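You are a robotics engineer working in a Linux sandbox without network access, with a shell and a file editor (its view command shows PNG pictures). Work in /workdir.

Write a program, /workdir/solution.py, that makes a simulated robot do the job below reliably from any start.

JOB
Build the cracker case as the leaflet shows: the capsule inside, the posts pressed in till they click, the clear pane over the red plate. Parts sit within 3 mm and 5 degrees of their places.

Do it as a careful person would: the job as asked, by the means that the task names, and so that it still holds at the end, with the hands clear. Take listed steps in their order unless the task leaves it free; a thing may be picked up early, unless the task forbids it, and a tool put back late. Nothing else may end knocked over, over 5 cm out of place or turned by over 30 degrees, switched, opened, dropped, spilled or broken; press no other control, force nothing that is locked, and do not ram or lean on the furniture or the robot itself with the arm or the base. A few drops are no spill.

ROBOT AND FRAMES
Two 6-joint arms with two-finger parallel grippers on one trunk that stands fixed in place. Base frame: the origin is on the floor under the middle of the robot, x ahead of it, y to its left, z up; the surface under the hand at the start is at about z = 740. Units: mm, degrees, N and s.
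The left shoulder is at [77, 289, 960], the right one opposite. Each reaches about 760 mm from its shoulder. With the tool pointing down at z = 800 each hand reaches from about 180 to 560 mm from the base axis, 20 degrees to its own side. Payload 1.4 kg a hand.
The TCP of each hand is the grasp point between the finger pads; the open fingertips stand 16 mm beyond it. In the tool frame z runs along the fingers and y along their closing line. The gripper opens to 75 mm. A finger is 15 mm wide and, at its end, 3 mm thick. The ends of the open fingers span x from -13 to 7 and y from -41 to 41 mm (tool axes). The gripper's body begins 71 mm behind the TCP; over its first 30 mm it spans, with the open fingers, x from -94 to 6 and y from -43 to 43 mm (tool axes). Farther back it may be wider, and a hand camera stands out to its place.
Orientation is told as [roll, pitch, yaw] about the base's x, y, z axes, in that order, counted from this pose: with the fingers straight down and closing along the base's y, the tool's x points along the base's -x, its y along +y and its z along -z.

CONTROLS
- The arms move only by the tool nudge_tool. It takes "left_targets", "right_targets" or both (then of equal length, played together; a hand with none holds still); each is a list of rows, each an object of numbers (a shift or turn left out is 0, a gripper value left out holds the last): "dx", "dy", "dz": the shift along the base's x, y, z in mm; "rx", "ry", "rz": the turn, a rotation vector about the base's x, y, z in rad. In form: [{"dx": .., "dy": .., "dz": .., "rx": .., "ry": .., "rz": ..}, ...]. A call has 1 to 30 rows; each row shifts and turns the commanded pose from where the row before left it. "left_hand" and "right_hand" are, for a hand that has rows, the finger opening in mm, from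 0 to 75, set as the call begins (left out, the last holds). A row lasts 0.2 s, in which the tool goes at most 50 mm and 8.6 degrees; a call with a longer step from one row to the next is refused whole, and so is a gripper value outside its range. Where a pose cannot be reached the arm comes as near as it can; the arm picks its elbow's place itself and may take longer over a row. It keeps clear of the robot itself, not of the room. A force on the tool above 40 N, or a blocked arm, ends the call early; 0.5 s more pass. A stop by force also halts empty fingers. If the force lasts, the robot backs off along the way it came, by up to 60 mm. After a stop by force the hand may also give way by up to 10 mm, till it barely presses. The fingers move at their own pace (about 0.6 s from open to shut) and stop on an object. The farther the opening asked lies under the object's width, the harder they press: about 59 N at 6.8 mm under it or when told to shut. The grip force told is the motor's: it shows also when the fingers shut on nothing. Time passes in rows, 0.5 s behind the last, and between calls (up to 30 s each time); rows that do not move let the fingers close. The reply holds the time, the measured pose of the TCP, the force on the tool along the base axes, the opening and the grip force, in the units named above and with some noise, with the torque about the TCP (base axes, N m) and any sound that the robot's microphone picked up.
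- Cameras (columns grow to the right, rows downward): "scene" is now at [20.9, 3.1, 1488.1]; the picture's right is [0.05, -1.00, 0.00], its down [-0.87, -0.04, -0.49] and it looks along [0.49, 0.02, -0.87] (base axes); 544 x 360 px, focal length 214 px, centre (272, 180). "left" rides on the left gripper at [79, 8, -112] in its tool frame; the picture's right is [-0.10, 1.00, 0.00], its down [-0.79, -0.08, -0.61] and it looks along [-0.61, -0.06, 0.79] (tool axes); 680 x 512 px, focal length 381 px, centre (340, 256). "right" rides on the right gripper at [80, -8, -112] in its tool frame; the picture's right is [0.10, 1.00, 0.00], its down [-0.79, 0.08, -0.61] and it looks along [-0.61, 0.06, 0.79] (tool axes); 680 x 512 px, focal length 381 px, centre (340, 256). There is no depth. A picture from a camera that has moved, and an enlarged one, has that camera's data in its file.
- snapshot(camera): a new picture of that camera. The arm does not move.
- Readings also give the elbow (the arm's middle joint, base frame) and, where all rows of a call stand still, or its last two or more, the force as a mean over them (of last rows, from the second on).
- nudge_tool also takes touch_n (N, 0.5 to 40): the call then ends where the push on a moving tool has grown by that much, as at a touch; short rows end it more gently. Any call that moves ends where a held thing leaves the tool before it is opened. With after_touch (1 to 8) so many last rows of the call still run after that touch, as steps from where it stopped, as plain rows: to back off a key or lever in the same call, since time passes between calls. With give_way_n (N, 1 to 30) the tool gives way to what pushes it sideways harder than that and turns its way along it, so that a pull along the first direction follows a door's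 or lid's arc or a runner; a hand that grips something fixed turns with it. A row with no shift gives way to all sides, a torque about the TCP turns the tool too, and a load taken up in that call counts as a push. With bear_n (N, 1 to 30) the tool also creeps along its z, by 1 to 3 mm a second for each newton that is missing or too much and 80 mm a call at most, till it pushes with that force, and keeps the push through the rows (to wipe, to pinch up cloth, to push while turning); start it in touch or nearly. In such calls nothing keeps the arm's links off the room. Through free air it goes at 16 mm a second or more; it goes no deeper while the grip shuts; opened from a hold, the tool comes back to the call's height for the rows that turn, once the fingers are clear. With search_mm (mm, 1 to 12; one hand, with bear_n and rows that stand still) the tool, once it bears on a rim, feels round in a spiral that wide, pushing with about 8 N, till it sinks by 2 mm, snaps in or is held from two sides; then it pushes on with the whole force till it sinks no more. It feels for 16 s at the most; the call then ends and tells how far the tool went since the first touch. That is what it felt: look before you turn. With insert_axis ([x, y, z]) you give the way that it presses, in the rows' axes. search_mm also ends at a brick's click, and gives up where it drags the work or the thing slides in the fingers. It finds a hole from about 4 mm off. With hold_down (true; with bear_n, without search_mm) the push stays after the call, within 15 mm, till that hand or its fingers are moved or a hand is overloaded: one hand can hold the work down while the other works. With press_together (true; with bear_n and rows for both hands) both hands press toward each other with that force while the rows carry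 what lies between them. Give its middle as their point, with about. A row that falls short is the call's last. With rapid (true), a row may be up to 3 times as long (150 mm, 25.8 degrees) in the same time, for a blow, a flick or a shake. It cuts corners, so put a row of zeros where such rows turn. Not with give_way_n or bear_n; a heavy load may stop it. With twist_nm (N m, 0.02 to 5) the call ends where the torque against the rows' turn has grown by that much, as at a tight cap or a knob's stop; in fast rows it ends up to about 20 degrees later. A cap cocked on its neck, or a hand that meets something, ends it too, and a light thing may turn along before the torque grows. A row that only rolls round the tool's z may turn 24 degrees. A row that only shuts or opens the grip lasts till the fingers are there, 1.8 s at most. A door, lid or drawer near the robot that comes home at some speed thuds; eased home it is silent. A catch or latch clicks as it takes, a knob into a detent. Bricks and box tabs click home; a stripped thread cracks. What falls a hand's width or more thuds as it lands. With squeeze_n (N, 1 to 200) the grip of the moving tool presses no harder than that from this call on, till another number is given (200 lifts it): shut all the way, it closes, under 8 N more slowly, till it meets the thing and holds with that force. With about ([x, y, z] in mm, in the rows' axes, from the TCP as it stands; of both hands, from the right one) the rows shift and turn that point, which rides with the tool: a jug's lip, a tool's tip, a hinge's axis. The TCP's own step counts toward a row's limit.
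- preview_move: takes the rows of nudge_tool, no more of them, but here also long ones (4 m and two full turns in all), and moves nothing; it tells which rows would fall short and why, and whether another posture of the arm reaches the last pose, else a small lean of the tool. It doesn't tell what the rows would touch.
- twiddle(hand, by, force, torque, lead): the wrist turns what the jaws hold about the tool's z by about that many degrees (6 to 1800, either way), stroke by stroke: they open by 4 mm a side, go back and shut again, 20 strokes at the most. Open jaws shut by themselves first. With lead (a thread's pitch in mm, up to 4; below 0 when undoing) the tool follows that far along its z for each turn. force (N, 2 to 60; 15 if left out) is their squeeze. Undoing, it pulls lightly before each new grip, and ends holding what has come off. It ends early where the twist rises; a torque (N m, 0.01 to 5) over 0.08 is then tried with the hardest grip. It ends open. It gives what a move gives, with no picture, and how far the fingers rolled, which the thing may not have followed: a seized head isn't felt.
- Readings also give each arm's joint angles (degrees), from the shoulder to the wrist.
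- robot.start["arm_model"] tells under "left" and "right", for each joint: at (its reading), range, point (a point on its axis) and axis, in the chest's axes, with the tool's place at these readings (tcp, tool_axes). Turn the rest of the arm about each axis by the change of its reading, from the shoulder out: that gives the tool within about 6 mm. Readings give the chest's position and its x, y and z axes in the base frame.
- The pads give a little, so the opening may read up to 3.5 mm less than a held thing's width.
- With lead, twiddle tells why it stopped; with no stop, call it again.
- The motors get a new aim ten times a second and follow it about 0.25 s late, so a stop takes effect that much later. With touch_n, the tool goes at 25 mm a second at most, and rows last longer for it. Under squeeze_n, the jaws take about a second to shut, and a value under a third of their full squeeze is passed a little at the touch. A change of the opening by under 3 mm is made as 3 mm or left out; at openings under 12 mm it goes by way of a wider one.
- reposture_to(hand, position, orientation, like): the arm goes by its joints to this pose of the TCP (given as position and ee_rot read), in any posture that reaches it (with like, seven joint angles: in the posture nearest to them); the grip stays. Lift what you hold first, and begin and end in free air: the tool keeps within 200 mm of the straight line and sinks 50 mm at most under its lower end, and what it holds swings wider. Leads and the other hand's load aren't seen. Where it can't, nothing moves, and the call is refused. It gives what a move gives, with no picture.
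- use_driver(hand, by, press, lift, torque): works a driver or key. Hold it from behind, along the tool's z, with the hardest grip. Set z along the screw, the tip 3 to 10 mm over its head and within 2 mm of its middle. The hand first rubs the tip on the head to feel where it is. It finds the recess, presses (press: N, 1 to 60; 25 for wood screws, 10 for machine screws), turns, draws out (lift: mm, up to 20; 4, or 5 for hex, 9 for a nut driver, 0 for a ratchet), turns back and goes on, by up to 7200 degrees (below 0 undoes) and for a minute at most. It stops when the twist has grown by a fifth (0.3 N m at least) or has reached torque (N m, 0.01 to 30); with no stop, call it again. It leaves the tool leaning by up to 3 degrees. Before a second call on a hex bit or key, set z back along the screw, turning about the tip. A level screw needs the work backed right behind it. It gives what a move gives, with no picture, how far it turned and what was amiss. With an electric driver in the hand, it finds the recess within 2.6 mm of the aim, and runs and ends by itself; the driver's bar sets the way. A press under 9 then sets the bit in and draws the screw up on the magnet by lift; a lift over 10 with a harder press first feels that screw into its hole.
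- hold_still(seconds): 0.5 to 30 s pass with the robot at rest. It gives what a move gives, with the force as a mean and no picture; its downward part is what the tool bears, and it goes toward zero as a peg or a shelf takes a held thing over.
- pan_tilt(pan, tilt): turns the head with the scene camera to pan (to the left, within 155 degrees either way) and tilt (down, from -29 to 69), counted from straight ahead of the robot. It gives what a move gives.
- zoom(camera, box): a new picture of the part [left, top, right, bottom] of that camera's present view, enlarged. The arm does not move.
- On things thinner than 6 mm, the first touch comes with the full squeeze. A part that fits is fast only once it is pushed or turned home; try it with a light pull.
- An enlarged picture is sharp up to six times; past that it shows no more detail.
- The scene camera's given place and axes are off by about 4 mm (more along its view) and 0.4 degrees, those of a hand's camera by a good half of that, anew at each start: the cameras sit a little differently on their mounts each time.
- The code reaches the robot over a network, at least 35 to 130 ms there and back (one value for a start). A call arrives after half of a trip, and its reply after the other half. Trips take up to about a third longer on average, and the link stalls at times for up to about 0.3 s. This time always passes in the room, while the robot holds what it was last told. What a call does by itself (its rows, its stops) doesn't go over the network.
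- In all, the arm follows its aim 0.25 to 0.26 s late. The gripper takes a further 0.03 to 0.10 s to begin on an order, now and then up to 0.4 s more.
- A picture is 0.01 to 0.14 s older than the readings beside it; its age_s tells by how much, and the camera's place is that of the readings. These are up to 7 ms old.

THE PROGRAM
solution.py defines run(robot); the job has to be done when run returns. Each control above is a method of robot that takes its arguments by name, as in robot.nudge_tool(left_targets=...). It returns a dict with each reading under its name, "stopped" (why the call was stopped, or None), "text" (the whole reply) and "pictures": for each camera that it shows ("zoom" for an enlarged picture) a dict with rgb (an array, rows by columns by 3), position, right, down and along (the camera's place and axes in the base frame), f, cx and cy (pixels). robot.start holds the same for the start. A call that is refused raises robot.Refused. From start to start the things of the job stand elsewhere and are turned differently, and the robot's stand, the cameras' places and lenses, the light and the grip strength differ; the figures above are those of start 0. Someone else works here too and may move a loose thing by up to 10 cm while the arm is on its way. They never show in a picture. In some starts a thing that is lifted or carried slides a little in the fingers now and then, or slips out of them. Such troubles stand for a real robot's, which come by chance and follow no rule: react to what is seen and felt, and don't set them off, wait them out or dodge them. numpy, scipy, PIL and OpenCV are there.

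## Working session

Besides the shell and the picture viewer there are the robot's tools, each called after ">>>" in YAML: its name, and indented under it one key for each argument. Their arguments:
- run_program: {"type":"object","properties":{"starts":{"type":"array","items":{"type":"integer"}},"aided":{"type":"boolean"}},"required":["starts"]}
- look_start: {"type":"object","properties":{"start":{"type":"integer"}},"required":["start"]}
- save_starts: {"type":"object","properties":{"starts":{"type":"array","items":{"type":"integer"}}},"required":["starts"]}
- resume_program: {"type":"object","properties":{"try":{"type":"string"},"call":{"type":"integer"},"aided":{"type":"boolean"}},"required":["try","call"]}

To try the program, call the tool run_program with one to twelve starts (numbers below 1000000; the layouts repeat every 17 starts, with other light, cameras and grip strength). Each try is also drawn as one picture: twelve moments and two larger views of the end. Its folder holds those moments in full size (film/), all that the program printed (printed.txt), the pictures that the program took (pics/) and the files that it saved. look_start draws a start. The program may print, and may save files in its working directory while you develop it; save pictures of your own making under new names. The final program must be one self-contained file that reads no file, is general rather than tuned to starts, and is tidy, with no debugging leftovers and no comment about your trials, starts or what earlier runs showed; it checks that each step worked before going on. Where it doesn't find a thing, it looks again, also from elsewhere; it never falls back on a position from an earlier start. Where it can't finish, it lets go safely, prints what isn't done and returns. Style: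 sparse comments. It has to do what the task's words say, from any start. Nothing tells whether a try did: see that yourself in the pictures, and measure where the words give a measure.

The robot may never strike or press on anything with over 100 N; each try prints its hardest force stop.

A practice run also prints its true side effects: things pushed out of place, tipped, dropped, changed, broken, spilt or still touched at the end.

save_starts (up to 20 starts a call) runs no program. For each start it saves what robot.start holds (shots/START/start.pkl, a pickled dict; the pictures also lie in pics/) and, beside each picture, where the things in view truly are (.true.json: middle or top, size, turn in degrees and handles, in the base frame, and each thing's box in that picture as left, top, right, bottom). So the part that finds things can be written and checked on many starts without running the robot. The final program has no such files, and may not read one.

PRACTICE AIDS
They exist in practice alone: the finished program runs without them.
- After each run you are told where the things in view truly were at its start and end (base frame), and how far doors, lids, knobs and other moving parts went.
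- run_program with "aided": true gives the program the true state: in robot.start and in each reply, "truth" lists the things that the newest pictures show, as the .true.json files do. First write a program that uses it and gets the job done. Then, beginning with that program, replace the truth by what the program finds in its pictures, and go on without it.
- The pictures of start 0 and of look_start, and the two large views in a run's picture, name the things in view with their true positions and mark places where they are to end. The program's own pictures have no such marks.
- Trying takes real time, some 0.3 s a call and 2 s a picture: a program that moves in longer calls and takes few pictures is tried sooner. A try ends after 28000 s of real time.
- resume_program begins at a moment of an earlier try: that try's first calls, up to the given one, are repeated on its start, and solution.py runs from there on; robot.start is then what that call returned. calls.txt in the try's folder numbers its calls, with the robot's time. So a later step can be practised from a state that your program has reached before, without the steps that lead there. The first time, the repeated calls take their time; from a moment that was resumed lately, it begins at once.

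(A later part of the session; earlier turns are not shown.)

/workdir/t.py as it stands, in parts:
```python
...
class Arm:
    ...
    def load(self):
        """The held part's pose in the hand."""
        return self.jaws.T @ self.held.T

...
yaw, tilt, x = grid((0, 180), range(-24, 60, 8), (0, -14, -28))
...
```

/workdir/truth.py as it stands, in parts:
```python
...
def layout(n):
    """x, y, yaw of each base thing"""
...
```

```bash
cd /workdir && cat src/g_job.py
```

```text
# ---------------------------------------------------------------- the job

TRIES = 5


class Job(Bench):
    """The steps of the job."""

    def __init__(self, robot):
        super().__init__(robot)
        self.placed, self.taken_at = [], None

    @property
    def troubles(self):
        return Failed, self.robot.Refused, np.linalg.LinAlgError

    def hover(self, arm, thing, grasp, lift, opening):
        """Brings the open hand over a grasp on a thing, and measures it from there."""
        self.park(self.other(arm))
        doubt = np.sqrt(np.trace(arm.calibration.predict(joints(arm.side, thing.pose @ grasp))[1][:3, :3]))
        self.travel(arm, raised(thing.pose @ grasp, lift + min(doubt, 20)), opening)
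        for _ in range(2):
            self.look([thing], [arm], search=thing.chain()[-1:])
            over = raised(thing.pose @ grasp, lift - 6)
            if np.linalg.norm((over - arm.hand.pose)[:2, 3]) < 4:
                break
            arm.line(over)

    def close_on(self, arm, thing, grasp, width, sink=0.0):
        pose = thing.pose @ grasp @ inv(arm.jaws.T)
        arm.line(pose)
        arm.settle(pose)
        say('at grasp', log6(inv(thing.pose @ grasp) @ arm.hand.pose))
        if apart(arm.hand.pose, pose)[0] > 8:
            raise Failed('the hand does not get to ' + thing.name)
        if sink:
            arm.line(raised(pose, -sink), free=False)
        arm.grip(0)
        say('width', arm.width)
        if not width - 4 < arm.width < width + 2.5:
            raise Failed('the fingers did not close on ' + thing.name)

    def take(self, parts, places):
        """Picks up one of the parts, unless one is held already; returns the arm and the place for it."""
        parts, places = self.left_over(parts, places)
        for arm in self.arms:
            if arm.held:
                return arm, self.place_for(arm, places)
        part, arm, grasp, place = self.choose(parts, places)
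        kind = KINDS[part.shape]
        say('take', part.name, arm.name, 'tilt %.0f' % (180 - lean_of(grasp)), grasp[:3, 3], 'place', log6(place))
        self.hover(arm, part, grasp, kind.lift, kind.opening)
        self.close_on(arm, part, grasp, kind.width)
        off = log6(inv(arm.jaws.pose) @ part.pose @ grasp)
        lift = kind.entry + 12 if part.parent is self.plinth else kind.lift
        part.parent = arm.jaws
        part.put(exp6(off * (1, 0, 1, 0, 1, 0)) @ inv(grasp), (0, 0, 0, 0, 0, 1.5 * (part is self.lid)))
        part.loosen((1, 0.15, 1, 0.25, 1, 0.15), inv(part.T))
        arm.held, self.taken_at = part, arm.hand.pose
        arm.line(raised(arm.hand.pose, max(lift, kind.lift)), 8)
        self.check_hold(arm)
        return arm, place

    def place_for(self, arm, places):
        kind = KINDS[arm.held.shape]
        cost = putting_costs(arm.side, kind, self.plinth.pose @ np.array(places), inv(arm.load)[None])[..., 0]
        if not np.isfinite(cost.min()):
            raise Failed('the place of %s is out of reach' % arm.held.name)
        n, k = np.unravel_index(cost.argmin(), cost.shape)
        return places[n] @ kind.turns[k]

    def check_hold(self, arm):
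        if arm.width < KINDS[arm.held.shape].width * 0.5 - 0.5:
            raise Failed(arm.held.name + ' has slipped out')

    def measure(self, arm, cameras=None):
        """Where the held part is, in the plinth's frame."""
        part = arm.held
        self.check_hold(arm)
        self.look([part, self.plinth], cameras or [arm], search=[part])
        return inv(self.plinth.pose) @ part.pose

    def hand_for(self, arm, pose):
        return self.plinth.pose @ pose @ inv(arm.load)

    def line_up(self, arm, pose, point, near, cameras=None, tries=4):
        """Moves the held part to a pose over the plinth, till a point of it is seen that near."""
        for k in range(tries):
            arm.approach(self.hand_for(arm, pose))
            off = inv(pose) @ self.measure(arm, cameras)
            miss = apply(off, point) - point
            say('line_up', miss, log6(off)[3:], 'inhand', log6(inv(arm.held.T))[:3], 'jaws', log6(arm.jaws.T)[1::2])
            if np.linalg.norm(miss[:2]) < near * (1 + 0.15 * k) and abs(miss[2]) < 3.5 and apart(off, np.eye(4))[1] < 1.5:
                return
        if np.linalg.norm(miss) > 6 or apart(off, np.eye(4))[1] > 4:
            raise Failed(arm.held.name + ' cannot be lined up')

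    def lower(self, arm, pose, force, step=4.0):
        """Lowers the held part straight to a pose's height, and bears on it with a force."""
        part = arm.held
        drop = part.at[2] - (self.plinth.pose @ pose)[2, 3]
        path, point = arm.path_to(raised(arm.hand.pose, -drop), step), part.at - (0, 0, drop)
        path = path + arm.lead(path[-1] - arm.q)
        bearing = arm.push(path[-1], point, (0, 0, -force))
        arm.play(np.vstack([path, path[-1] + np.linspace(0, 1, int(force / 4) + 2)[1:, None] * bearing]))
        return path[-1], point

    def release(self, arm, place):
        """Lets go of the held part in its place."""
        part, kind = arm.held, KINDS[arm.held.shape]
        arm.play([arm.q + arm.bias] * 2)
        arm.held, part.parent = None, self.plinth
        part.put(place, kind.play)
        arm.grip(kind.width + 14, 3)
        arm.line(raised(arm.hand.pose, kind.lift), 8)

    def confirm(self, part, place, cameras, near=3.0):
        """Checks that a part sits in its place."""
        try:
            self.look([part, self.plinth], cameras)
        except Failed:
            if part not in self.panes:
                self.lose(part, part.at[2])
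            raise
        say('placed', part.name, log6(inv(place) @ part.T))
        if np.greater(apart(place, part.T), (near, 4)).any():
            raise Failed(part.name + ' does not sit in its place')
        self.placed.append(part)

    def lose(self, part, z):
        pose = flat(*part.at[:2], z, yaw_of(part.pose))
        part.parent = None
        part.put(pose, FOUND)
        self.lost.append(part)

    def set_capsule(self):
        arm, place = self.take([self.capsule], [CAPSULE_PLACE])
        self.enter(arm, place, self.bring(arm, place, 7), 7, 2)
        self.release(arm, place)
        self.confirm(self.capsule, place, [arm])

    def bring(self, arm, place, depth, watched=False):
        """Carries the held part over its place; returns the cameras that see it there."""
        self.travel(arm, self.hand_for(arm, raised(place, depth + 20)))
        cameras = [arm]
        if watched:
            below = arm.held.at - (0, 0, arm.held.shape.radius - 60)
            cameras = self.watch(arm, flat(*below, yaw_of(arm.hand.pose)), self.hand_for(arm, place))
        self.plinth.loosen(PUSHED)
        self.measure(arm, cameras)
        return cameras

    def enter(self, arm, place, cameras, depth, force):
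        """Lines the held part up over a hole and lowers it till it has gone in."""
        part, point = arm.held, (0, 0, arm.held.shape.corners[:, 2].min())
        for aside in ((0, 0), (0, 0), (1.5, 0), (-1.5, 0), (0, 1.5), (0, -1.5)):
            self.line_up(arm, shift(*aside, depth + 6) @ place, point, 1.1, cameras)
            seat = self.lower(arm, place, force)
            height = (inv(self.plinth.pose) @ part.pose)[2, 3] - place[2, 3]
            say('entered', height, arm.force)
            if height < depth * 0.55:
                return seat
            arm.line(raised(arm.hand.pose, 8), free=False)
        raise Failed(part.name + ' does not go in')

    def left_over(self, parts, places):
        """The parts that aren't in place yet, and the places that are still empty."""
        done = [part.T[:3, 3] for part in parts if part in self.placed]
        return ([part for part in parts if part not in self.placed],
                [place for place in places if all(np.linalg.norm(place[:3, 3] - at) > 40 for at in done)])

    def set_post(self):
        arm, place = self.take(self.posts, POST_PLACES)
        arm.snapped = False
        seat, point = self.enter(arm, place, self.bring(arm, place, TENON), TENON, 4)
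        for force in (17, 23, 29, 34):
            if not arm.snapped:
                arm.play(seat + np.linspace(force - 6, force, 2)[:, None] * arm.push(seat, point, (0, 0, -1)))
                say('press', force, arm.force, (inv(place) @ inv(self.plinth.pose) @ arm.held.pose)[:3, 3])
        if not arm.snapped:
            raise Failed('a post does not click')
        self.placed.append(arm.held)
        self.release(arm, place)
        self.look([], [arm])

    def set_pane(self, shape, places):
        arm, place = self.take([pane for pane in self.panes if pane.shape is shape], places)
        self.insert_pane(arm, place)

    def insert_pane(self, arm, place):
        """One lower corner goes between the posts and is rubbed along its post into the slot; then the other end is swung into its own."""
        pane = arm.held
        if pane.T[0, 0] < 0:
            pane.T = pane.T @ turn('z', 180)
            pane.cov = block_diag(*[np.diag([-1, -1, 1])] * 2) @ pane.cov @ block_diag(*[np.diag([-1, -1, 1])] * 2)
            place = place @ turn('z', 180)
        near, far, aside = np.array([PANE / 2, 0, 0]), np.array([-PANE / 2, 0, 0]), 0.0

        def slanted(x, depth, slant):
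            return place @ shift(x, aside, POST_HEIGHT - depth) @ turn('y', slant) @ shift(-PANE / 2)

        def angles(pose):
            return arm.reading_for(self.hand_for(arm, pose))

        def ends():
            pose = inv(place) @ self.measure(arm, cameras)
            say('ends', apply(pose, [near, far]).ravel() - (0, 0, 130, 0, 0, 130), log6(pose)[3:], arm.force)
            return apply(pose, [near, far])

        self.travel(arm, self.hand_for(arm, slanted(54, -22, 7)))
        cameras = self.watch(arm, self.plinth.pose @ raised(place, POST_HEIGHT + 10), self.hand_for(arm, place))
        self.plinth.loosen(PUSHED)
        pane.loosen(SLID, inv(pane.T))
        ends()
        for _ in range(4):
            self.line_up(arm, slanted(54, 7, 7), near, 2.5, cameras)
            along, across = (self.plinth.pose @ place)[:3, :2].T
            corner, goal = apply(pane.pose, near), angles(slanted(66, 7, 7))
            press = arm.lead(goal - arm.q) + arm.push(goal, corner, 0.5 * along)
            wave = np.interp(np.arange(1, 22), (0, 2, 5, 9, 13, 18, 21), (0, 0.55, -0.8, 1.05, -1.3, 1.3, 0))
            arm.play(np.vstack([np.linspace(arm.told, goal + press, 4)[1:],
                                goal + press + wave[:, None] * arm.push(goal, corner, across)]))
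            x, y, _ = ends()[0]
            if 61.6 < x < 66 and abs(y) < 5.5:
                break
            aside -= 2.5 * np.sign(y)
            arm.line(shift(*-10 * along) @ arm.hand.pose, free=False)
        else:
            raise Failed(pane.name + ' does not find its slot')
        aside = 0.5 * y
        for depth, width in ((19, 0), (19, 0.35), (21, 0.5), (23, 0.6), (25, 0.7)):
            goal = angles(slanted(65, depth, 4))
            goal += arm.lead(goal - arm.q) + arm.push(goal, corner, 0.5 * along)
            wave = np.interp(np.arange(1, 14 if width else 2), (0, 3, 9, 13), (0, 1, -1, 0))
            arm.play(np.vstack([np.linspace(arm.told, goal, 3 if width else 6)[1:],
                                goal + wave[:, None] * arm.push(goal, corner, (0, 0, 0), (0, 0, width))]))
            first, second = ends()
            if second[2] < POST_HEIGHT - 3.5 and abs(second[1] - first[1]) < 3.5:
                break
        else:
            raise Failed(pane.name + ' does not find its second slot')
        arm.line(self.hand_for(arm, raised(place, POST_HEIGHT - 30)), 4, free=False)
        if np.abs(ends()[:, 1]).max() > 5.5:
            raise Failed(pane.name + ' has left its slots')
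        arm.line(self.hand_for(arm, raised(place, 10)), 8, free=False)
        self.lower(arm, place, 2)
        if np.abs(ends()[:, 1:]).max() > 6:
            raise Failed(pane.name + ' does not go down')
        self.release(arm, place)
        self.confirm(pane, place, cameras)

    def set_cover(self, part, place, depth):
        arm, place = self.take([part], [place])
        cameras = self.bring(arm, place, depth, True)
        self.enter(arm, place, cameras, depth, 2)
        self.release(arm, place)
        self.confirm(part, place, cameras, 2.2)

    def slide(self, arm, base, goal, drag):
        """Drags a thing that the hand grips over the table to a pose."""
        hold, point = inv(base.pose) @ arm.hand.pose, base.at.copy()
        way = (goal - base.pose)[:3, 3]
        distance, angle = apart(base.pose, goal)
        poses = between(base.pose, goal, int(max(distance / 40, angle / 15)) + 1)
        lead = arm.push(arm.q, point, drag * way / max(distance, 30)) + arm.lead(arm.reading_for(goal @ hold) - arm.q)
        for k, pose in enumerate([*poses, goal, goal]):
            path = arm.path_to(pose @ hold, 6)
            arm.play(path + lead)
            base.T = arm.hand.pose @ inv(hold)
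            say('slide', log6(inv(pose) @ base.pose), arm.force, lead)
            lead = lead + 0.6 * np.clip(path[-1] - arm.q, -3, 3)
            distance, angle = apart(base.pose, goal)
            if distance < 5 and angle < 3:
                break
        arm.play([arm.q + 0.3 * lead] * 2)
        base.put(flat(*(arm.hand.pose @ inv(hold))[:2, 3], goal[2, 3], yaw_of(arm.hand.pose @ inv(hold))), FOUND)

    def plan_rack(self):
        return rack_place(self.rack, self.panes, self.boxes(*self.group(self.rack), *self.group(self.plinth), *self.posts), self.edge)

    def place_plinth(self):
        rack = self.plan_rack()
        blue, clear = ([rack @ pane.T for pane in self.panes if pane.shape is shape] for shape in (BLUE_PANE, CLEAR_PANE))
        jobs = [(KINDS[POST], [post.pose for post in self.posts], POST_PLACES), (KINDS[BLUE_PANE], blue, PANE_PLACES[1:]),
                (KINDS[CLEAR_PANE], clear, PANE_PLACES[:1]), (KINDS[FRAME], [self.frame.pose], [FRAME_PLACE]),
                (KINDS[LID], [self.lid.pose], [LID_PLACE])]
        goal = work_place(self.plinth, jobs, self.boxes(*self.group(self.plinth)) + boxes_of(self.rack, rack), self.edge)
        say('plinth', self.plinth.at, yaw_of(self.plinth.pose), '->', goal[:3, 3], yaw_of(goal))
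        if apart(goal, self.plinth.pose) < (1, 1):
            return
        grasps, tilts = ring_grasps()
        obstacles, options = Obstacles(self.fixtures + self.boxes(*self.group(self.plinth))), []
        for arm in self.arms:
            q = joints(arm.side, np.array([raised(self.plinth.pose @ grasps, 40), self.plinth.pose @ grasps, goal @ grasps]))
            cost = tilts + (strain(q) + crowding(obstacles.clearance(arm_balls(arm.side, q, 70)))).sum(0)
            options.append((cost.min(), arm, grasps[cost.argmin()]))
        cost, arm, grasp = min(options, key=lambda option: option[0])
        say('ring', arm.name, cost, 180 - lean_of(grasp))
        self.hover(arm, self.plinth, grasp, 44, 70)
        self.close_on(arm, self.plinth, grasp, 50, 6)
        self.slide(arm, self.plinth, goal, 4.5)
        arm.grip(70, 3)
        arm.line(raised(arm.hand.pose, 48), 8)
        self.look([self.plinth], [arm], search=[self.plinth])
        say('plinth off goal', log6(inv(goal) @ self.plinth.pose))

    def draw_rack(self):
        """Draws the pane holder a little nearer by one of its panes, if they are hard to reach."""
        goal, kind, options = self.plan_rack(), KINDS[BLUE_PANE], []
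        say('rack', log6(inv(self.rack.pose) @ goal))
        if apart(goal, self.rack.pose) < (1, 1):
            return
        for pane, arm in itertools.product(self.panes, self.arms):
            q = joints(arm.side, np.array([raised(pane.pose @ kind.grasps, kind.lift), pane.pose @ kind.grasps, goal @ pane.T @ kind.grasps]))
            room = Obstacles(self.fixtures + self.boxes(*self.group(self.rack))).clearance(arm_balls(arm.side, q, kind.opening))
            room[1] = Obstacles(self.boxes(pane)).clearance(arm_balls(arm.side, q[1], kind.opening))
            cost = kind.costs + (strain(q) + crowding(room)).sum(0) + abs(pane.T[1, 3]) / 100
            options.append((cost.min(), arm, pane, kind.grasps[cost.argmin()]))
        cost, arm, pane, grasp = min(options, key=lambda option: option[0])
        say('rack grasp', arm.name, cost, pane.T[1, 3], 180 - lean_of(grasp))
        if np.isfinite(cost):
            self.hover(arm, pane, grasp, kind.lift, kind.opening)
            self.close_on(arm, pane, grasp, kind.width)
            self.slide(arm, self.rack, goal, 2.5)
            arm.grip(kind.opening, 3)
            arm.line(raised(arm.hand.pose, kind.lift), 8)
            self.look([self.rack], [arm], search=[self.rack])
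            say('rack off goal', log6(inv(goal) @ self.rack.pose))

    def rise(self, arm):
        """Lifts the hand straight up till it is clear, with what it holds; an empty hand opens first."""
        part = arm.held
        if part and arm.width < KINDS[part.shape].width * 0.5 - 0.5:
            say('LOST', part.name, part.at)
            arm.held = None
            self.lose(part, TABLE)
        if not arm.held and arm.opening < arm.width + 2:
            arm.grip(arm.width + 16)
        heights = np.arange(0, 170, 8.0)
        q = joints(arm.side, raised(arm.hand.pose, heights))
        room = np.minimum(self.obstacles(arm).clearance(self.balls(arm, q)), 12)
        room[1:][np.maximum.accumulate(leeway(q[1:]) < 0)] = -99
        if room.argmax():
            arm.line(raised(arm.hand.pose, heights[room.argmax()]), free=False)

    def put_back(self, arm):
        """Returns the held part to where it was taken from."""
        kind = KINDS[arm.held.shape]
        self.travel(arm, raised(self.taken_at, kind.lift))
        arm.approach(raised(self.taken_at, kind.lift - 10))
        arm.line(self.taken_at, 4, free=False)
        arm.held.attach(None, FOUND)
        arm.held = None
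        arm.grip(kind.opening)
        arm.line(raised(arm.hand.pose, kind.lift), 8)

    def withdraw(self):
        """Lets go safely and takes the hands clear."""
        for arm in sorted(self.arms, key=lambda arm: arm.held is not None):
            for _ in range(2):
                try:
                    arm.resync()
                    self.rise(arm)
                    if arm.held:
                        self.put_back(arm)
                    self.park(arm)
                    break
                except self.troubles as reason:
                    print('While withdrawing:', reason)

    def attempt(self, step, *arguments):
        """Does a step; after a mishap it frees the hands, looks at the whole table again and tries anew."""
        count = len(self.placed)
        for self.mishaps in range(TRIES):
            try:
                for arm in self.arms * bool(self.mishaps):
                    arm.resync()
                    self.rise(arm)
                if self.mishaps or not self.edge:
                    self.survey()
                if len(self.placed) == count:
                    step(*arguments)
                return True
            except self.troubles as reason:
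                say('FAILED', step.__name__, reason)
                print('Mishap:', reason)
        return False

    def build(self):
        """Goes through the leaflet's steps; returns those that aren't done."""
        steps = [('the capsule', self.set_capsule), (None, self.place_plinth)]
        steps += [('a post', self.set_post)] * 4 + [(None, self.draw_rack)]
        steps += [('a blue pane', self.set_pane, BLUE_PANE, PANE_PLACES[1:])] * 3
        steps += [('the clear pane', self.set_pane, CLEAR_PANE, PANE_PLACES[:1]),
                  ('the top frame', self.set_cover, self.frame, FRAME_PLACE, SKIRT),
                  ('the lid', self.set_cover, self.lid, LID_PLACE, PLUG)]
        for arm in self.arms:
            arm.resync()
        del steps[:self.__dict__.setdefault('stage', 0)]  # DEV
        while steps and (self.attempt(*steps[0][1:]) or not steps[0][0]):
            self.stage += 1; checkpoint(self, steps[0][1].__name__)  # DEV
            steps.pop(0)
        return [name for name, *_ in steps if name]


def run(robot):
    job = Job(robot)
    missing = job.build()
    job.withdraw()
    print('Not done: ' + ', '.join(missing) if missing else 'The cracker case is built.')
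```

```bash
cd /workdir && cat src/z_dev.py full.py ex.py off.py; ls runs | tail -15; ls runs/028_start125
```

```text
# ================================================================ DEV ONLY
import pickle, time, os
np.set_printoptions(precision=1, suppress=True, linewidth=220)
LOG = []; T0 = time.time()
COUNT = dict(calls=0, fits=0)
def dev_overlay(match, view):
    im = np.clip(view.rgb[:, :, ::-1] * 1.2, 0, 255).astype(np.uint8)
    for e, f in zip(match.groups, match.found):
        if e.view is view:
            for u, ok, kn in zip(view.project(apply(e.body.pose, e.points)), f, e.known):
                c = ((0, 255, 0) if kn else (255, 255, 0)) if ok > .5 else ((0, 0, 255) if kn else (255, 0, 255))
                cv2.circle(im, tuple(np.round(u * 16).astype(int).tolist()), 16, c, -1, cv2.LINE_AA, 4)
    return im
def say(*a):
    with open('log.txt', 'a') as f:
        print('[%d]' % COUNT['calls'], *a, file=f)
_fit = fit
def fit(views, bodies, scene, nodes, rough=(), reach=7):
    before = [n.T.copy() for n in nodes]; t = time.time()
    m = _fit(views, bodies, scene, nodes, rough, reach)
    k = COUNT['fits'] = COUNT['fits'] + 1
    os.makedirs('fits', exist_ok=True)
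    for i, v in enumerate(views):
        cv2.imwrite('fits/%03d_%d.jpg' % (k, i), dev_overlay(m, v), [1, 88])
    s = ''
    for n, T in zip(nodes, before):
        d, a = apart(T, n.T)
        if n.shape is not None and 'hand' not in n.name and 'jaws' not in n.name and m.tally(n)[1] > 8 and (n in SUBJ or m.weakest(n) < .35): s += ' %s:%.2f/%.2f' % (n.name[-9:].split()[-1][:4], m.share(n), m.weakest(n))
        if (d > 1 or a > .7) and (n in SUBJ or 'hand' in n.name or d > 4): s += ' <%s %.1fmm %.1fd>' % (n.name[-9:], d, a)
    say('fit', k, '%.1fs' % (time.time() - t), s)
    return m
_learn = Arm.learn
def learn(self):
    LOG.append(('learn', self.name, self.q, log6(inv(self.read) @ self.hand.T), self.hand.cov, self.held and self.held.name)); _learn(self)
Arm.learn = learn
class Spy:
    def __init__(s, robot): s.__dict__['r'] = robot
    def __getattr__(s, k):
        f = getattr(s.r, k)
        if k in ('start', 'Refused'): return f
        def call(**kw):
            COUNT['calls'] += 1
            r = f(**kw)
            extra = [l for l in r['text'].split('\n') if l and l.split(':')[0] not in r] if k not in ('zoom', 'snapshot') else []
            extra = [l for l in extra if 'snap' not in l]
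            if r.get('stopped') or extra: say('  *', k, r.get('stopped'), extra)
            return r
        return call
_play = Arm.play
def play(self, qs, opening=None, **o):
    q0, t0 = self.q, self.told
    _play(self, qs, opening, **o)
    LOG.append(('play', self.name, q0, t0, self.told, self.q, np.r_[self.force, self.reply[self.name + '_ft_torque']], self.held and self.held.name, o, True, COUNT['calls']))
Arm.play = play
SHAPES = dict(PLINTH=PLINTH, POST=POST, BLUE_PANE=BLUE_PANE, CLEAR_PANE=CLEAR_PANE, CAPSULE=CAPSULE, FRAME=FRAME, LID=LID, POST_HOLDER=POST_HOLDER, PANE_HOLDER=PANE_HOLDER)
def checkpoint(job, name):
    class P(pickle.Pickler):
        def persistent_id(s, o):
            if isinstance(o, Spy): return 'robot'
            if isinstance(o, type) and o.__name__ in ('Job', 'Bench', 'Arm', 'Node', 'Calibration', 'Lag'): return 'class:' + o.__name__
            if isinstance(o, Shape): return next((k for k, v in SHAPES.items() if v is o), 'none')
    with open('ck_%d_%s.pkl' % (COUNT['calls'], name), 'wb') as f: P(f, 2).dump((job, COUNT))
    pickle.dump(LOG, open('log.pkl', 'wb'))
    say('== checkpoint', name, 'sim %.0f' % max(a.reply['time_s'] for a in job.arms), 'real %.0f' % (time.time() - T0))
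def restore(robot, path):
    class U(pickle.Unpickler):
        def persistent_load(s, k):
            return robot if k == 'robot' else globals()[k[6:]] if k.startswith('class:') else SHAPES.get(k)
    job, c = U(open(path, 'rb')).load(); COUNT.update(c)
    for t in job.things: t.shape = t.shape or {'the clear pane': CLEAR_PANE}[t.name]
    for a in job.arms: a.hand.shape = hand_shape(round(a.width / 2) * 2, a.side)
    return job

SUBJ = []
_look = Bench.look
def look(self, subjects, *a, **k):
    SUBJ[:] = subjects
    return _look(self, subjects, *a, **k)
Bench.look = look
def resumed(robot, table):
    """table: list of checkpoint paths; picks the one whose folder's calls.txt time matches"""
    t = robot.start['time_s']
    for p in table:
        n = int(p.split('ck_')[1].split('_')[0])
        line = [l.split() for l in open('/workdir/runs/' + p.split('/')[0] + '/calls.txt') if l.split()[0] == str(n)][0]
        if len(table) == 1 or abs(float(line[1]) - t) < 2 + t * .01:
            j = restore(robot, '/workdir/runs/' + p)
            j.__dict__.setdefault('lost', []); j.__dict__.setdefault('mishaps', 0)
            for a in j.arms:
                for k, v in dict(bias=np.zeros(6), jaws=Node(np.eye(4), (0, 1.3, 0, 0.35, 0, 0.35), a.hand, name='jaws')).items(): a.__dict__.setdefault(k, v)
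            return j
    raise RuntimeError('no checkpoint for %s' % t)

_run = run
def run(robot):
    _run(Spy(robot))
    pickle.dump(LOG, open('log.pkl', 'wb'))

def run(robot):
    robot = Spy(robot)
    j = resumed(robot, ['025_start83/ck_282_set_cover.pkl'])
    print(j.build()); j.withdraw()
    pickle.dump(LOG, open('log.pkl', 'wb'))
def say(*a): print(*a)
class Dummy: 
    Refused=Exception
j=restore(Dummy(),'runs/028_start125/ck_137_draw_rack.pkl')
print(j.plinth.at,yaw_of(j.plinth.pose),j.rack.at,yaw_of(j.rack.pose),j.edge)
kind=KINDS[BLUE_PANE]
yaw, tilt, x = grid((0, 180), range(-24, 60, 8), (0, -14, -28))
for side in (1,-1):
    print('side',side)
    for p in j.panes:
        t=taking_costs(side,kind,p.pose); k=t.argmin()
        print(' take',p.at,'%.1f'%t[k],'tilts',sorted(set(tilt[np.isfinite(t)].astype(int).tolist())))
    for pl in PANE_PLACES:
        P=j.plinth.pose@pl
        t=putting_costs(side,kind,P,kind.grasps).min(0); k=t.argmin()
        tool=(P@kind.turns)[:,None]@kind.grasps
        c=putting_costs(side,kind,P,kind.grasps); a=c[:,k].argmin()
        print(' put',P[:3,3],'%.1f'%t[k],'tilts',sorted(set(tilt[np.isfinite(t)].astype(int).tolist())),joints(side,tool[a,k]),joints(side,raised(tool[a,k],152)))
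025_start83
025_start99
026_start83
027_start108
028_start109
028_start110
028_start111
028_start112
028_start113
028_start114
028_start115
028_start116
028_start118
028_start125
028_start142
calls.txt
ck_106_set_post.pkl
ck_126_set_post.pkl
ck_137_draw_rack.pkl
ck_174_set_pane.pkl
ck_211_set_pane.pkl
ck_251_set_pane.pkl
ck_30_set_capsule.pkl
ck_49_place_plinth.pkl
ck_68_set_post.pkl
ck_89_set_post.pkl
film
film.png
fits
log.pkl
log.txt
pics
printed.txt
solution.py
```

```bash
cd /workdir && ls runs/028_start125/film; grep -v "fit \|line_up\|ends\|press" runs/028_start125/log.txt | cut -c1-200 | head -90; ls shots
```

```text
00_0s.png
01_25s.png
02_54s.png
03_80s.png
04_108s.png
05_137s.png
06_172s.png
07_216s.png
08_274s.png
09_341s.png
10_414s.png
11_445s.png
[7] locate the plinth [7.1 9.8 4.7 9.1 4.7 8.8 4.7 9. ]
[7] locate the capsule [8.7 5.7 8.7 5.7 8.7 5.7 8.7 5.7]
[7] locate the top frame [9.5 7.  9.5 7.6 9.5 7.5 9.5 7. ]
[7] locate the lid [9.7 9.5 9.7 9.5 9.7 9.5 9.7 9.5]
[7] locate the post holder [7.9 8.1 7.9 8.1 6.3 6.3 6.3 6.3]
[7] locate the pane holder [8.4 8.9 8.3 5.6 6.3 9. ]
[10] choose [2.8] (0,) 0
[10] take the capsule left tilt 40 [ 0.  0. 29.] place [   0.    0.    0.   -0.   -0. -120.]
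[17] at grasp [1.9 0.2 0.6 0.1 0.2 0.1]
[18] width 38.7
[26] entered 0.7894655055991961 [-0.5 -0.9  3.1]
[30] placed the capsule [ 0.4 -0.8 -0.5  1.3  0.7 -0. ]
[30] == checkpoint set_capsule sim 46 real 68
[30] plinth [437.3 143.6 765.3] 176.56523432659833 -> [351.  143.6 765.3] -165.4347656734017
[30] ring left 0.29068529895603623 0.0
[38] at grasp [-0.2 -0.5 -3.3 -0.4 -0.1  0. ]
[40] width 49.5
[41] slide [ 4.8 -0.3  0.7 -0.9 -0.9 -0.4] [ 4.9 -1.7  3.3] [-0.8  1.   1.3  5.1 -2.2  1.6]
[42] slide [ 5.8 -4.3  0.5 -1.  -1.1 -0.3] [ 5.1 -2.   4.2] [-0.5  0.9  1.6  4.3 -2.3  1.5]
[43] slide [ 5.3 -5.6  0.3 -1.1 -1.2  0.1] [4.5 0.4 4.9] [-0.5  0.9  1.4  3.5 -2.3  1.6]
[44] slide [ 5.2 -5.6  0.2 -1.1 -1.2  0.2] [2.8 1.4 3.8] [-0.5  0.9  1.3  2.6 -2.2  1.6]
[45] slide [ 4.6 -4.8  0.  -0.9 -1.   0.1] [3.7 0.9 4.6] [-0.5  0.8  1.2  1.8 -2.1  1.5]
[49] plinth off goal [ 3.1 -6.  -0.  -0.  -0.  -0.3]
[49] == checkpoint place_plinth sim 77 real 111
[49] choose [0.6 1.  1.  1.2 0.5 0.6 0.5 0.7 0.4 0.5 0.4 0.5 0.4 0.5 0.4 0.5] (0, 2, 1, 3) 2
[49] take a post left tilt 20 [  0.   0. 118.] place [-70.  70.   0.   0.   0.  -0.]
[55] at grasp [ 1.8 -0.9  1.9  0.1  0.2 -0.1]
[56] width 19.5
[63] entered 1.3936458024086278 [ 1.7 -0.7  7.6]
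[68] == checkpoint set_post sim 110 real 158
[68] choose [0.6 1.  1.2 0.4 0.5 0.6 0.2 0.2 0.3] (0, 1, 2) 2
[68] take a post left tilt 12 [  0.   0. 118.] place [ 70. -70.   0.   0.   0.  -0.]
[75] at grasp [ 0.  -0.8  0.7  0.4  0.1  0.5]
[76] width 19.2
[84] entered 1.3511001030494754 [-0.3  0.3  7.2]
[89] == checkpoint set_post sim 143 real 211
[89] choose [0.5 1.  0.4 0.5] (0, 1) 1
[89] take a post left tilt 20 [  0.   0. 118.] place [-70. -70.   0.   0.   0.  -0.]
[94] at grasp [-0.4 -2.1  1.1  0.4 -0.1  0.7]
[95] width 19.5
[101] entered 1.4176445069471129 [-0.7 -0.7  6.5]
[106] == checkpoint set_post sim 172 real 254
[106] choose [0.3] (0,) 0
[106] take a post right tilt 20 [  0.   0. 118.] place [ 70.  70.   0.  -0.  -0. -90.]
[112] at grasp [0.  0.7 2.  0.  0.1 0.1]
[113] width 19.2
[121] entered 1.6080645341303352 [-1.6 -2.2  4.6]
[126] == checkpoint set_post sim 204 real 304
[126] rack [  0.  -28.5   0.    0.    0.   -5. ]
[126] rack grasp right 1.3501642005248458 -22.280363304900817 16.0
[131] at grasp [ 0.2 -0.5  1.  -0.3  0.1  0.3]
[132] width 2.1
[133] slide [-0.1 -3.1  0.4 -0.6 -0.2  0.5] [6.8 0.4 1.5] [ 0.7 -0.1  0.9  3.9  1.9 -1.3]
[137] WEAK the pane holder 0.4981141442282473
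[137] rack off goal [-1.   2.2 -1.   0.6 -0.1  0. ]
[137] == checkpoint draw_rack sim 222 real 331
[137] choose [ 2.4  2.3  3.6  2.6  2.6 40.   2.4  2.3 40. ] (2, 0, 1) 2
[137] take a blue pane right tilt 40 [  0.   0. 115.] place [ 0. 70.  0.  0.  0. -0.]
[139] WEAK a blue pane 0.4389606535507282
[139] WEAK a blue pane 0.41997481261870023
[140] at grasp [ 0.7 -0.5  0.7 -0.4 -0.1  0.4]
[141] width 2.1
[144] overlook 1.3895070254406399 300.0 42.0 0.0 340.0 50.242407234990694 -0.0
[174] placed a blue pane [ 0.1 -0.1  0.6  0.1  0.   0.1]
[174] == checkpoint set_pane sim 274 real 420
[174] choose [ 2.4  3.6  2.6 40. ] (1, 0) 1
[174] take a blue pane right tilt 40 [  0.   0. 115.] place [70. -0.  0.  0.  0. 90.]
[179] at grasp [ 0.7  0.5 -0.1 -0.6  0.1  0.2]
[180] width 2.1
[183] overlook 3.8759858004598726 345.0 54.0 0.0 280.0 34.52551871524045 -0.0
[211] placed a blue pane [-0.4  0.2 -0.1 -0.1  0.   0.1]
[211] == checkpoint set_pane sim 334 real 521
[211] choose [3.6] (0,) 0
[211] take a blue pane left tilt 48 [  0.   0. 115.] place [-70.   0.   0.   0.   0.  90.]
[221] at grasp [ 0.1 -1.6  2.1  0.9  0.   0.4]
[222] width 2.1
[224] overlook 1.532634278756544 30.0 42.0 0.0 340.0 57.38167380693338 -0.0
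[251] placed a blue pane [-0.  -0.4 -0.1  0.4  0.1 -0. ]
[251] == checkpoint set_pane sim 397 real 630
[251] choose [40.] (0,) 0
[251] FAILED set_pane the clear pane is out of reach
[260] locate the plinth [5.7 8.4 3.6 7.1 3.6 6.4 5.5 8.3]
[260] locate the top frame [9.  6.9 8.  7.2 8.  7.1 7.  7.  5.5 6.7]
[260] locate the lid [9.7 9.4 8.7 9.5 8.7 9.5 7.7 9.5 5.5 8.8]
[260] locate the pane holder [-90.    3.7 -90.    3.8 -90.    3.  -90.    3.5   5.5   7.6]
[262] choose [40.] (0,) 0
[262] FAILED set_pane the clear pane is out of reach
[269] locate the plinth [5.7 8.4 3.6 7.1 3.5 6.3 5.5 8.2]
[269] locate the top frame [9.  6.8 8.  7.1 8.  6.6 7.  7.  5.5 6.9]
[269] locate the lid [9.7 9.4 8.7 9.5 8.7 9.5 7.7 9.4 5.5 8.8]
0
1
10
11
12
13
14
15
16
2
3
4
5
6
7
8
9
```

View /workdir/runs/028_start125/film.png

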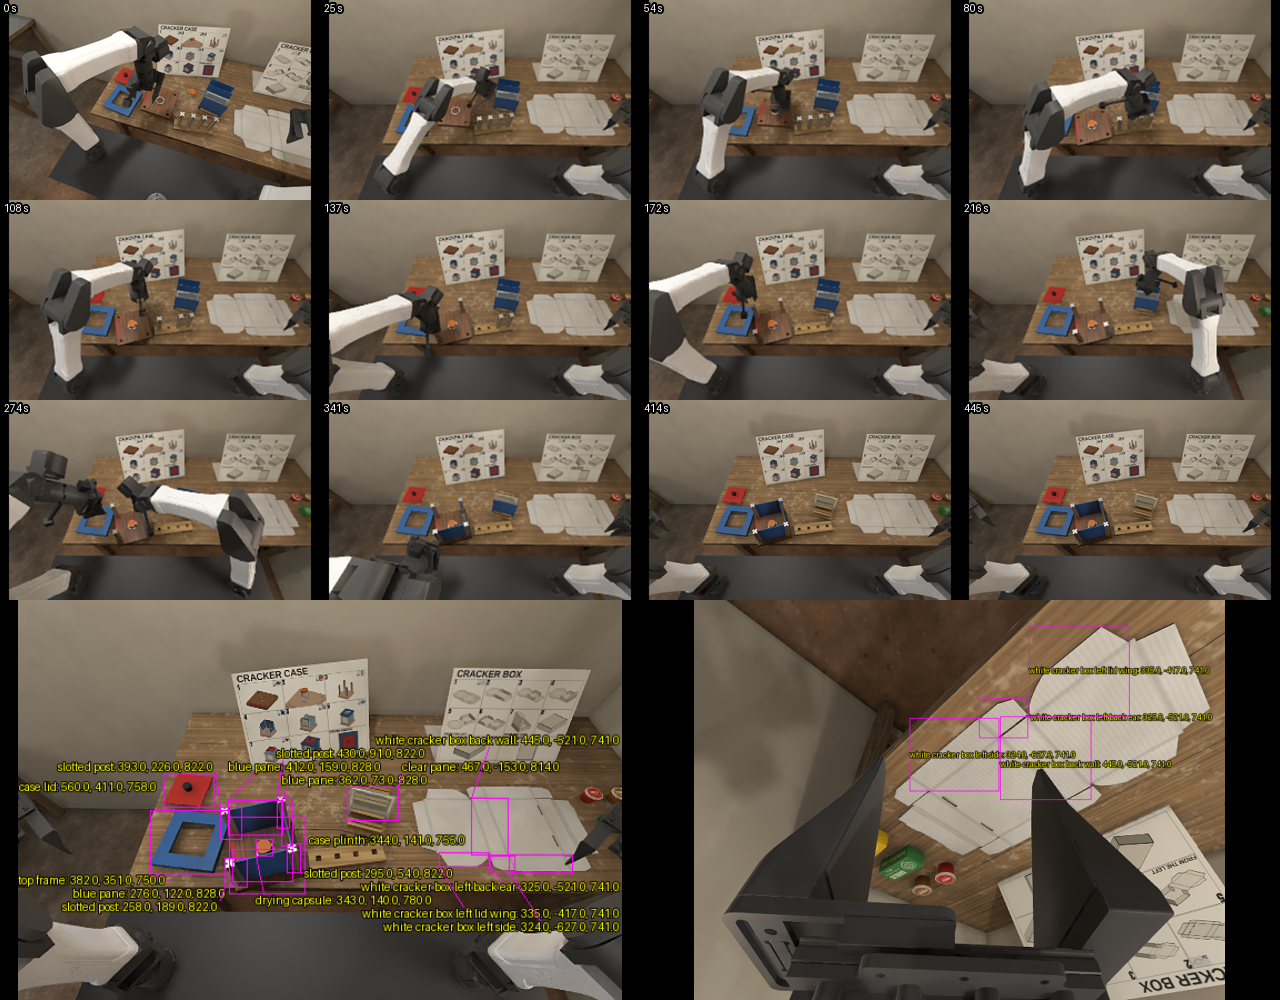

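```bash
cd /workdir && cat truth.py | head -30; for d in runs/025_* runs/028_*; do n=${d##*start}; echo -n "$((n%17)) $n: "; python3 - $d <<'E'
import sys,re
t=open(sys.argv[1]+'/log.txt').read()
out=[]
for m in re.finditer(r'choose \[([^\]]*)\] \(([^)]*)\) (\d)\n(?:.*take (.*?) (left|right) tilt (\d+))?',t):
    c=[float(x) for x in m[1].split()]; o=[int(x) for x in m[2].split(',') if x.strip()]; k=int(m[3])
    out.append('%s%.1f'%((m[5] or '-')[0],c[k*len(o)+o[k]]))
print(' '.join(out))
E
done | sort -n
```

```text
import json,glob,numpy as np
def raw(n):
    out={}
    for f in glob.glob(f'/workdir/shots/{n%17}/pics/*.true.json'):
        for o in json.load(open(f))['things']:
            if 'white' not in o['name']: out.setdefault(o['name'],{})[tuple(o['centre'])]=(o['centre'],o.get('yaw'),o['size'])
    return {k:sorted(v.values()) for k,v in out.items()}
KNOWN={}
def layout(n):
    """x, y, yaw of each base thing"""
    L=raw(n); o={}
    for k,s in (('case plinth','plinth'),('top frame','frame'),('case lid','lid'),('drying capsule','capsule')):
        if k in L: c,y,_=L[k][0]; o[s]=[c[0],c[1],y]
    if 'plinth' in o:
        a=np.radians(o['plinth'][2]); o['plinth'][0]-=np.sin(a); o['plinth'][1]+=np.cos(a)
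    if 'post holder' in L: c,y,_=L['post holder'][0]; o['post holder']=[c[0],c[1],y]
    elif len(L.get('slotted post',[]))==4: p=L['slotted post']; o['post holder']=[*np.mean([c[0] for c in p],0)[:2],p[0][1]]
    if 'clear pane' in L:
        c,y,_=L['clear pane'][0]; a=np.radians(y); o['pane holder']=[c[0]-22.5*np.sin(a),c[1]+22.5*np.cos(a),y]
    return o
0 102: r2.3 r0.2 r0.3 r0.6 r1.0 r1.5 r1.8 r2.9 r2.7 l1.8 l1.5
0 68: r2.2 r0.2 r0.3 r0.4 r0.9 r1.9 r2.0 r2.7 r2.7 l1.7 l1.4
1 103: l2.3 l0.5 r0.3 r0.3 r0.4 r1.3 r1.6 l2.5 r1.6 l1.8 l0.8
2 104: r2.1 r0.5 r0.6 r0.4 l0.8 r1.6 r3.4 r3.4 r1.5 l1.8 l1.9
3 105: r2.1 r2.1 r0.3 r0.5 r0.6 l2.2 r1.8 r2.9 r5.5 r1.3 r2.1 l1.7
4 106: r3.0 r0.3 r0.3 r0.4 r0.4 r1.4 r2.3 r2.2 r1.2 r1.9 l1.4
5 107: l1.9 r0.2 r0.3 r0.5 r0.5 r1.5 r2.1 r2.5 r1.1 l1.9 l0.9
6 108: r2.8 l0.5 l0.3 l0.5 r0.3 r2.1 r2.1 l2.9 r5.7
6 125: l2.8 l0.5 l0.3 l0.5 r0.3 r2.3 r2.6 l3.6 -40.0 -40.0 -40.0 -40.0 -40.0
6 142: l2.8 l0.4 l0.3 r0.5 l0.5 r2.3 r2.1 l3.4 r7.0 l1.6 l0.8
7 109: r1.7 r0.3 r0.4 r0.4 r0.3 r1.7 r2.1 r2.0 r2.0 r1.8 l1.3
8 110: r3.1 r0.3 r0.3 r0.4 r0.4 r1.4 r1.9 r6.2 r1.8 l2.2 l1.1
9 111: l3.2 r0.3 r0.3 r0.4 r0.5 r1.3 r2.6 r2.5 r1.3 r2.0 l1.8
10 112: r2.0 r0.2 r0.4 r0.4 r0.6 r1.5 r2.2 r2.7 r1.0 l2.4 l1.8
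11 113: r2.4 l0.5 r0.2 r0.5 r0.2 r1.3 r1.5 r2.0 r2.5 l1.7 l1.0
12 114: r2.5 r0.3 r0.4 r0.6 r1.0 r1.5 r1.7 r3.0 r2.7 l2.1 l3.1
13 115: l2.4 l0.6 r0.6 r0.6 r0.4 r1.8 r3.6 r4.4 r1.4 l1.7 l1.0
14 116: r2.1 r0.3 r0.3 r0.4 r0.4 r1.3 r2.1 r2.5 r1.3 l2.1 l1.3
14 82: r2.0 r0.3 r0.3 r0.4 r0.4 r1.3 r2.0 r2.9 r1.4 l2.0 l1.3
14 99: r2.0 r0.3 r0.3 r0.4 r0.4 r1.3 r2.0 r2.9 r1.4 l2.0 l1.3 l1.3
15 100: r2.0 r0.3 r0.3 r0.4 r0.5 r1.3 r1.5 r2.2 r1.6 l1.8 l0.9
15 83: r2.0 r0.2 r0.3 r0.4 r0.5 r1.3 r1.5 r2.1 r1.7 l1.8 l0.9 -40.0 -40.0 -40.0
16 118: l1.8 l0.5 r0.2 r0.3 r0.5 r1.5 l2.0 r2.8 r1.7 l1.7 l0.8
```

```bash
cd /workdir && python3 - <<'E'
import json,glob
for s in range(17):
    f=glob.glob('shots/%d/pics/*scene*.true.json'%s)[0]
    t=json.load(open(f))
    if s==0: print(type(t), str(t)[:600])
E
```

```text
<class 'dict'> {'time_s': 0.0, 'things': [{'name': 'case plinth', 'centre': [524.0, -29.0, 755.0], 'size': [180.0, 182.0, 31.0], 'yaw': 154.0, 'tilt': 0, 'foot_top_z': [740.0, 771.0], 'box': [259, 140, 315, 191]}, {'name': 'blue pane', 'centre': [576.0, -266.0, 814.0], 'size': [128.0, 3.0, 128.0], 'yaw': -85.0, 'tilt': 0, 'foot_top_z': [750.0, 878.0], 'box': [327, 135, 368, 157]}, {'name': 'blue pane', 'centre': [441.0, -277.0, 814.0], 'size': [128.0, 3.0, 128.0], 'yaw': -85.0, 'tilt': 0, 'foot_top_z': [750.0, 878.0], 'box': [333, 165, 378, 185]}, {'name': 'blue pane', 'centre': [531.0, -270.0, 814.0], 'size
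```

```bash
cd /workdir && python3 - <<'E'
from truth import *
for s in range(17):
    L=layout(s); print(s, ' | '.join('%s %4.0f %4.0f %4.0f'%(k[:4],*v) for k,v in L.items()))
E
```

```text
0 plin  524  -30  154 | fram  399  218  164 | lid  654  306  -67 | caps  311  -65   99 | post  342 -220  -98 | pane  508 -271  -85
1 plin  479   72  123 | fram  340  306  -92 | lid  548  325   79 | caps  267  -49   70 | post  274 -199  -96 | pane  448 -181  -96
2 plin  429   36    7 | fram  421  277  -85 | lid  691  322 -161 | caps  521 -110 -163 | post  368 -190  -93 | pane  547 -287 -100
3 plin  534  -97    1 | fram  367  135  174 | lid  653  238   48 | caps  346  -70   81 | post  340 -234  -76 | pane  558 -305 -113
4 plin  447 -100  -98 | fram  419  123  -93 | lid  621  181 -177 | caps  640  -56  -75 | post  304 -325  -90 | pane  532 -322  -78
5 plin  459   32   29 | fram  322  326   98 | lid  508  364 -172 | caps  289   11  139 | post  326 -222  -78 | pane  494 -197 -107
6 plin  435  134  177 | fram  382  351  -97 | lid  560  411  174 | caps  553  -37  -91 | post  336  -84  -82 | pane  514 -167 -101
7 plin  455 -104   99 | fram  315  173  -93 | lid  605  178  -98 | caps  275 -128  166 | post  281 -340 -103 | pane  446 -296  -86
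8 plin  457  -29  176 | fram  387  202  -89 | lid  578  255   90 | caps  633  -53   40 | post  370 -327 -106 | pane  556 -273  -85
9 plin  513  -98  -79 | fram  374  124  -83 | lid  654  166  -96 | caps  576   52  -23 | post  323 -296  -89 | pane  493 -374 -111
10 plin  548 -127   -6 | fram  435  172 -168 | lid  630   95  156 | caps  378  -81  -67 | post  376 -339  -88 | pane  562 -372  -64
11 plin  351   47 -166 | fram  388  282  -93 | lid  581  298  -74 | caps  550  -36 -137 | post  300 -194  -89 | pane  477 -209 -104
12 plin  543  -53   83 | fram  432  231 -179 | lid  722  264  -88 | caps  365 -122  170 | post  368 -282  -79 | pane  524 -329  -90
13 plin  450   88  -85 | fram  377  294  -87 | lid  571  278    2 | caps  592  151   26 | post  396 -135  -81 | pane  558 -142  -99
14 plin  476  -39  -89 | fram  398  204  -82 | lid  617  165 -148 | caps  320  -75    8 | post  355 -294  -96 | pane  531 -269  -81
15 plin  478  -37   64 | fram  353  202   -9 | lid  533  175 -172 | caps  271   34   46 | post  274 -274  -98 | pane  460 -259 -106
16 plin  451   83  103 | fram  321  319  -97 | lid  504  379 -175 | caps  280  135 -162 | post  276 -162 -104 | pane  467 -128  -86
```

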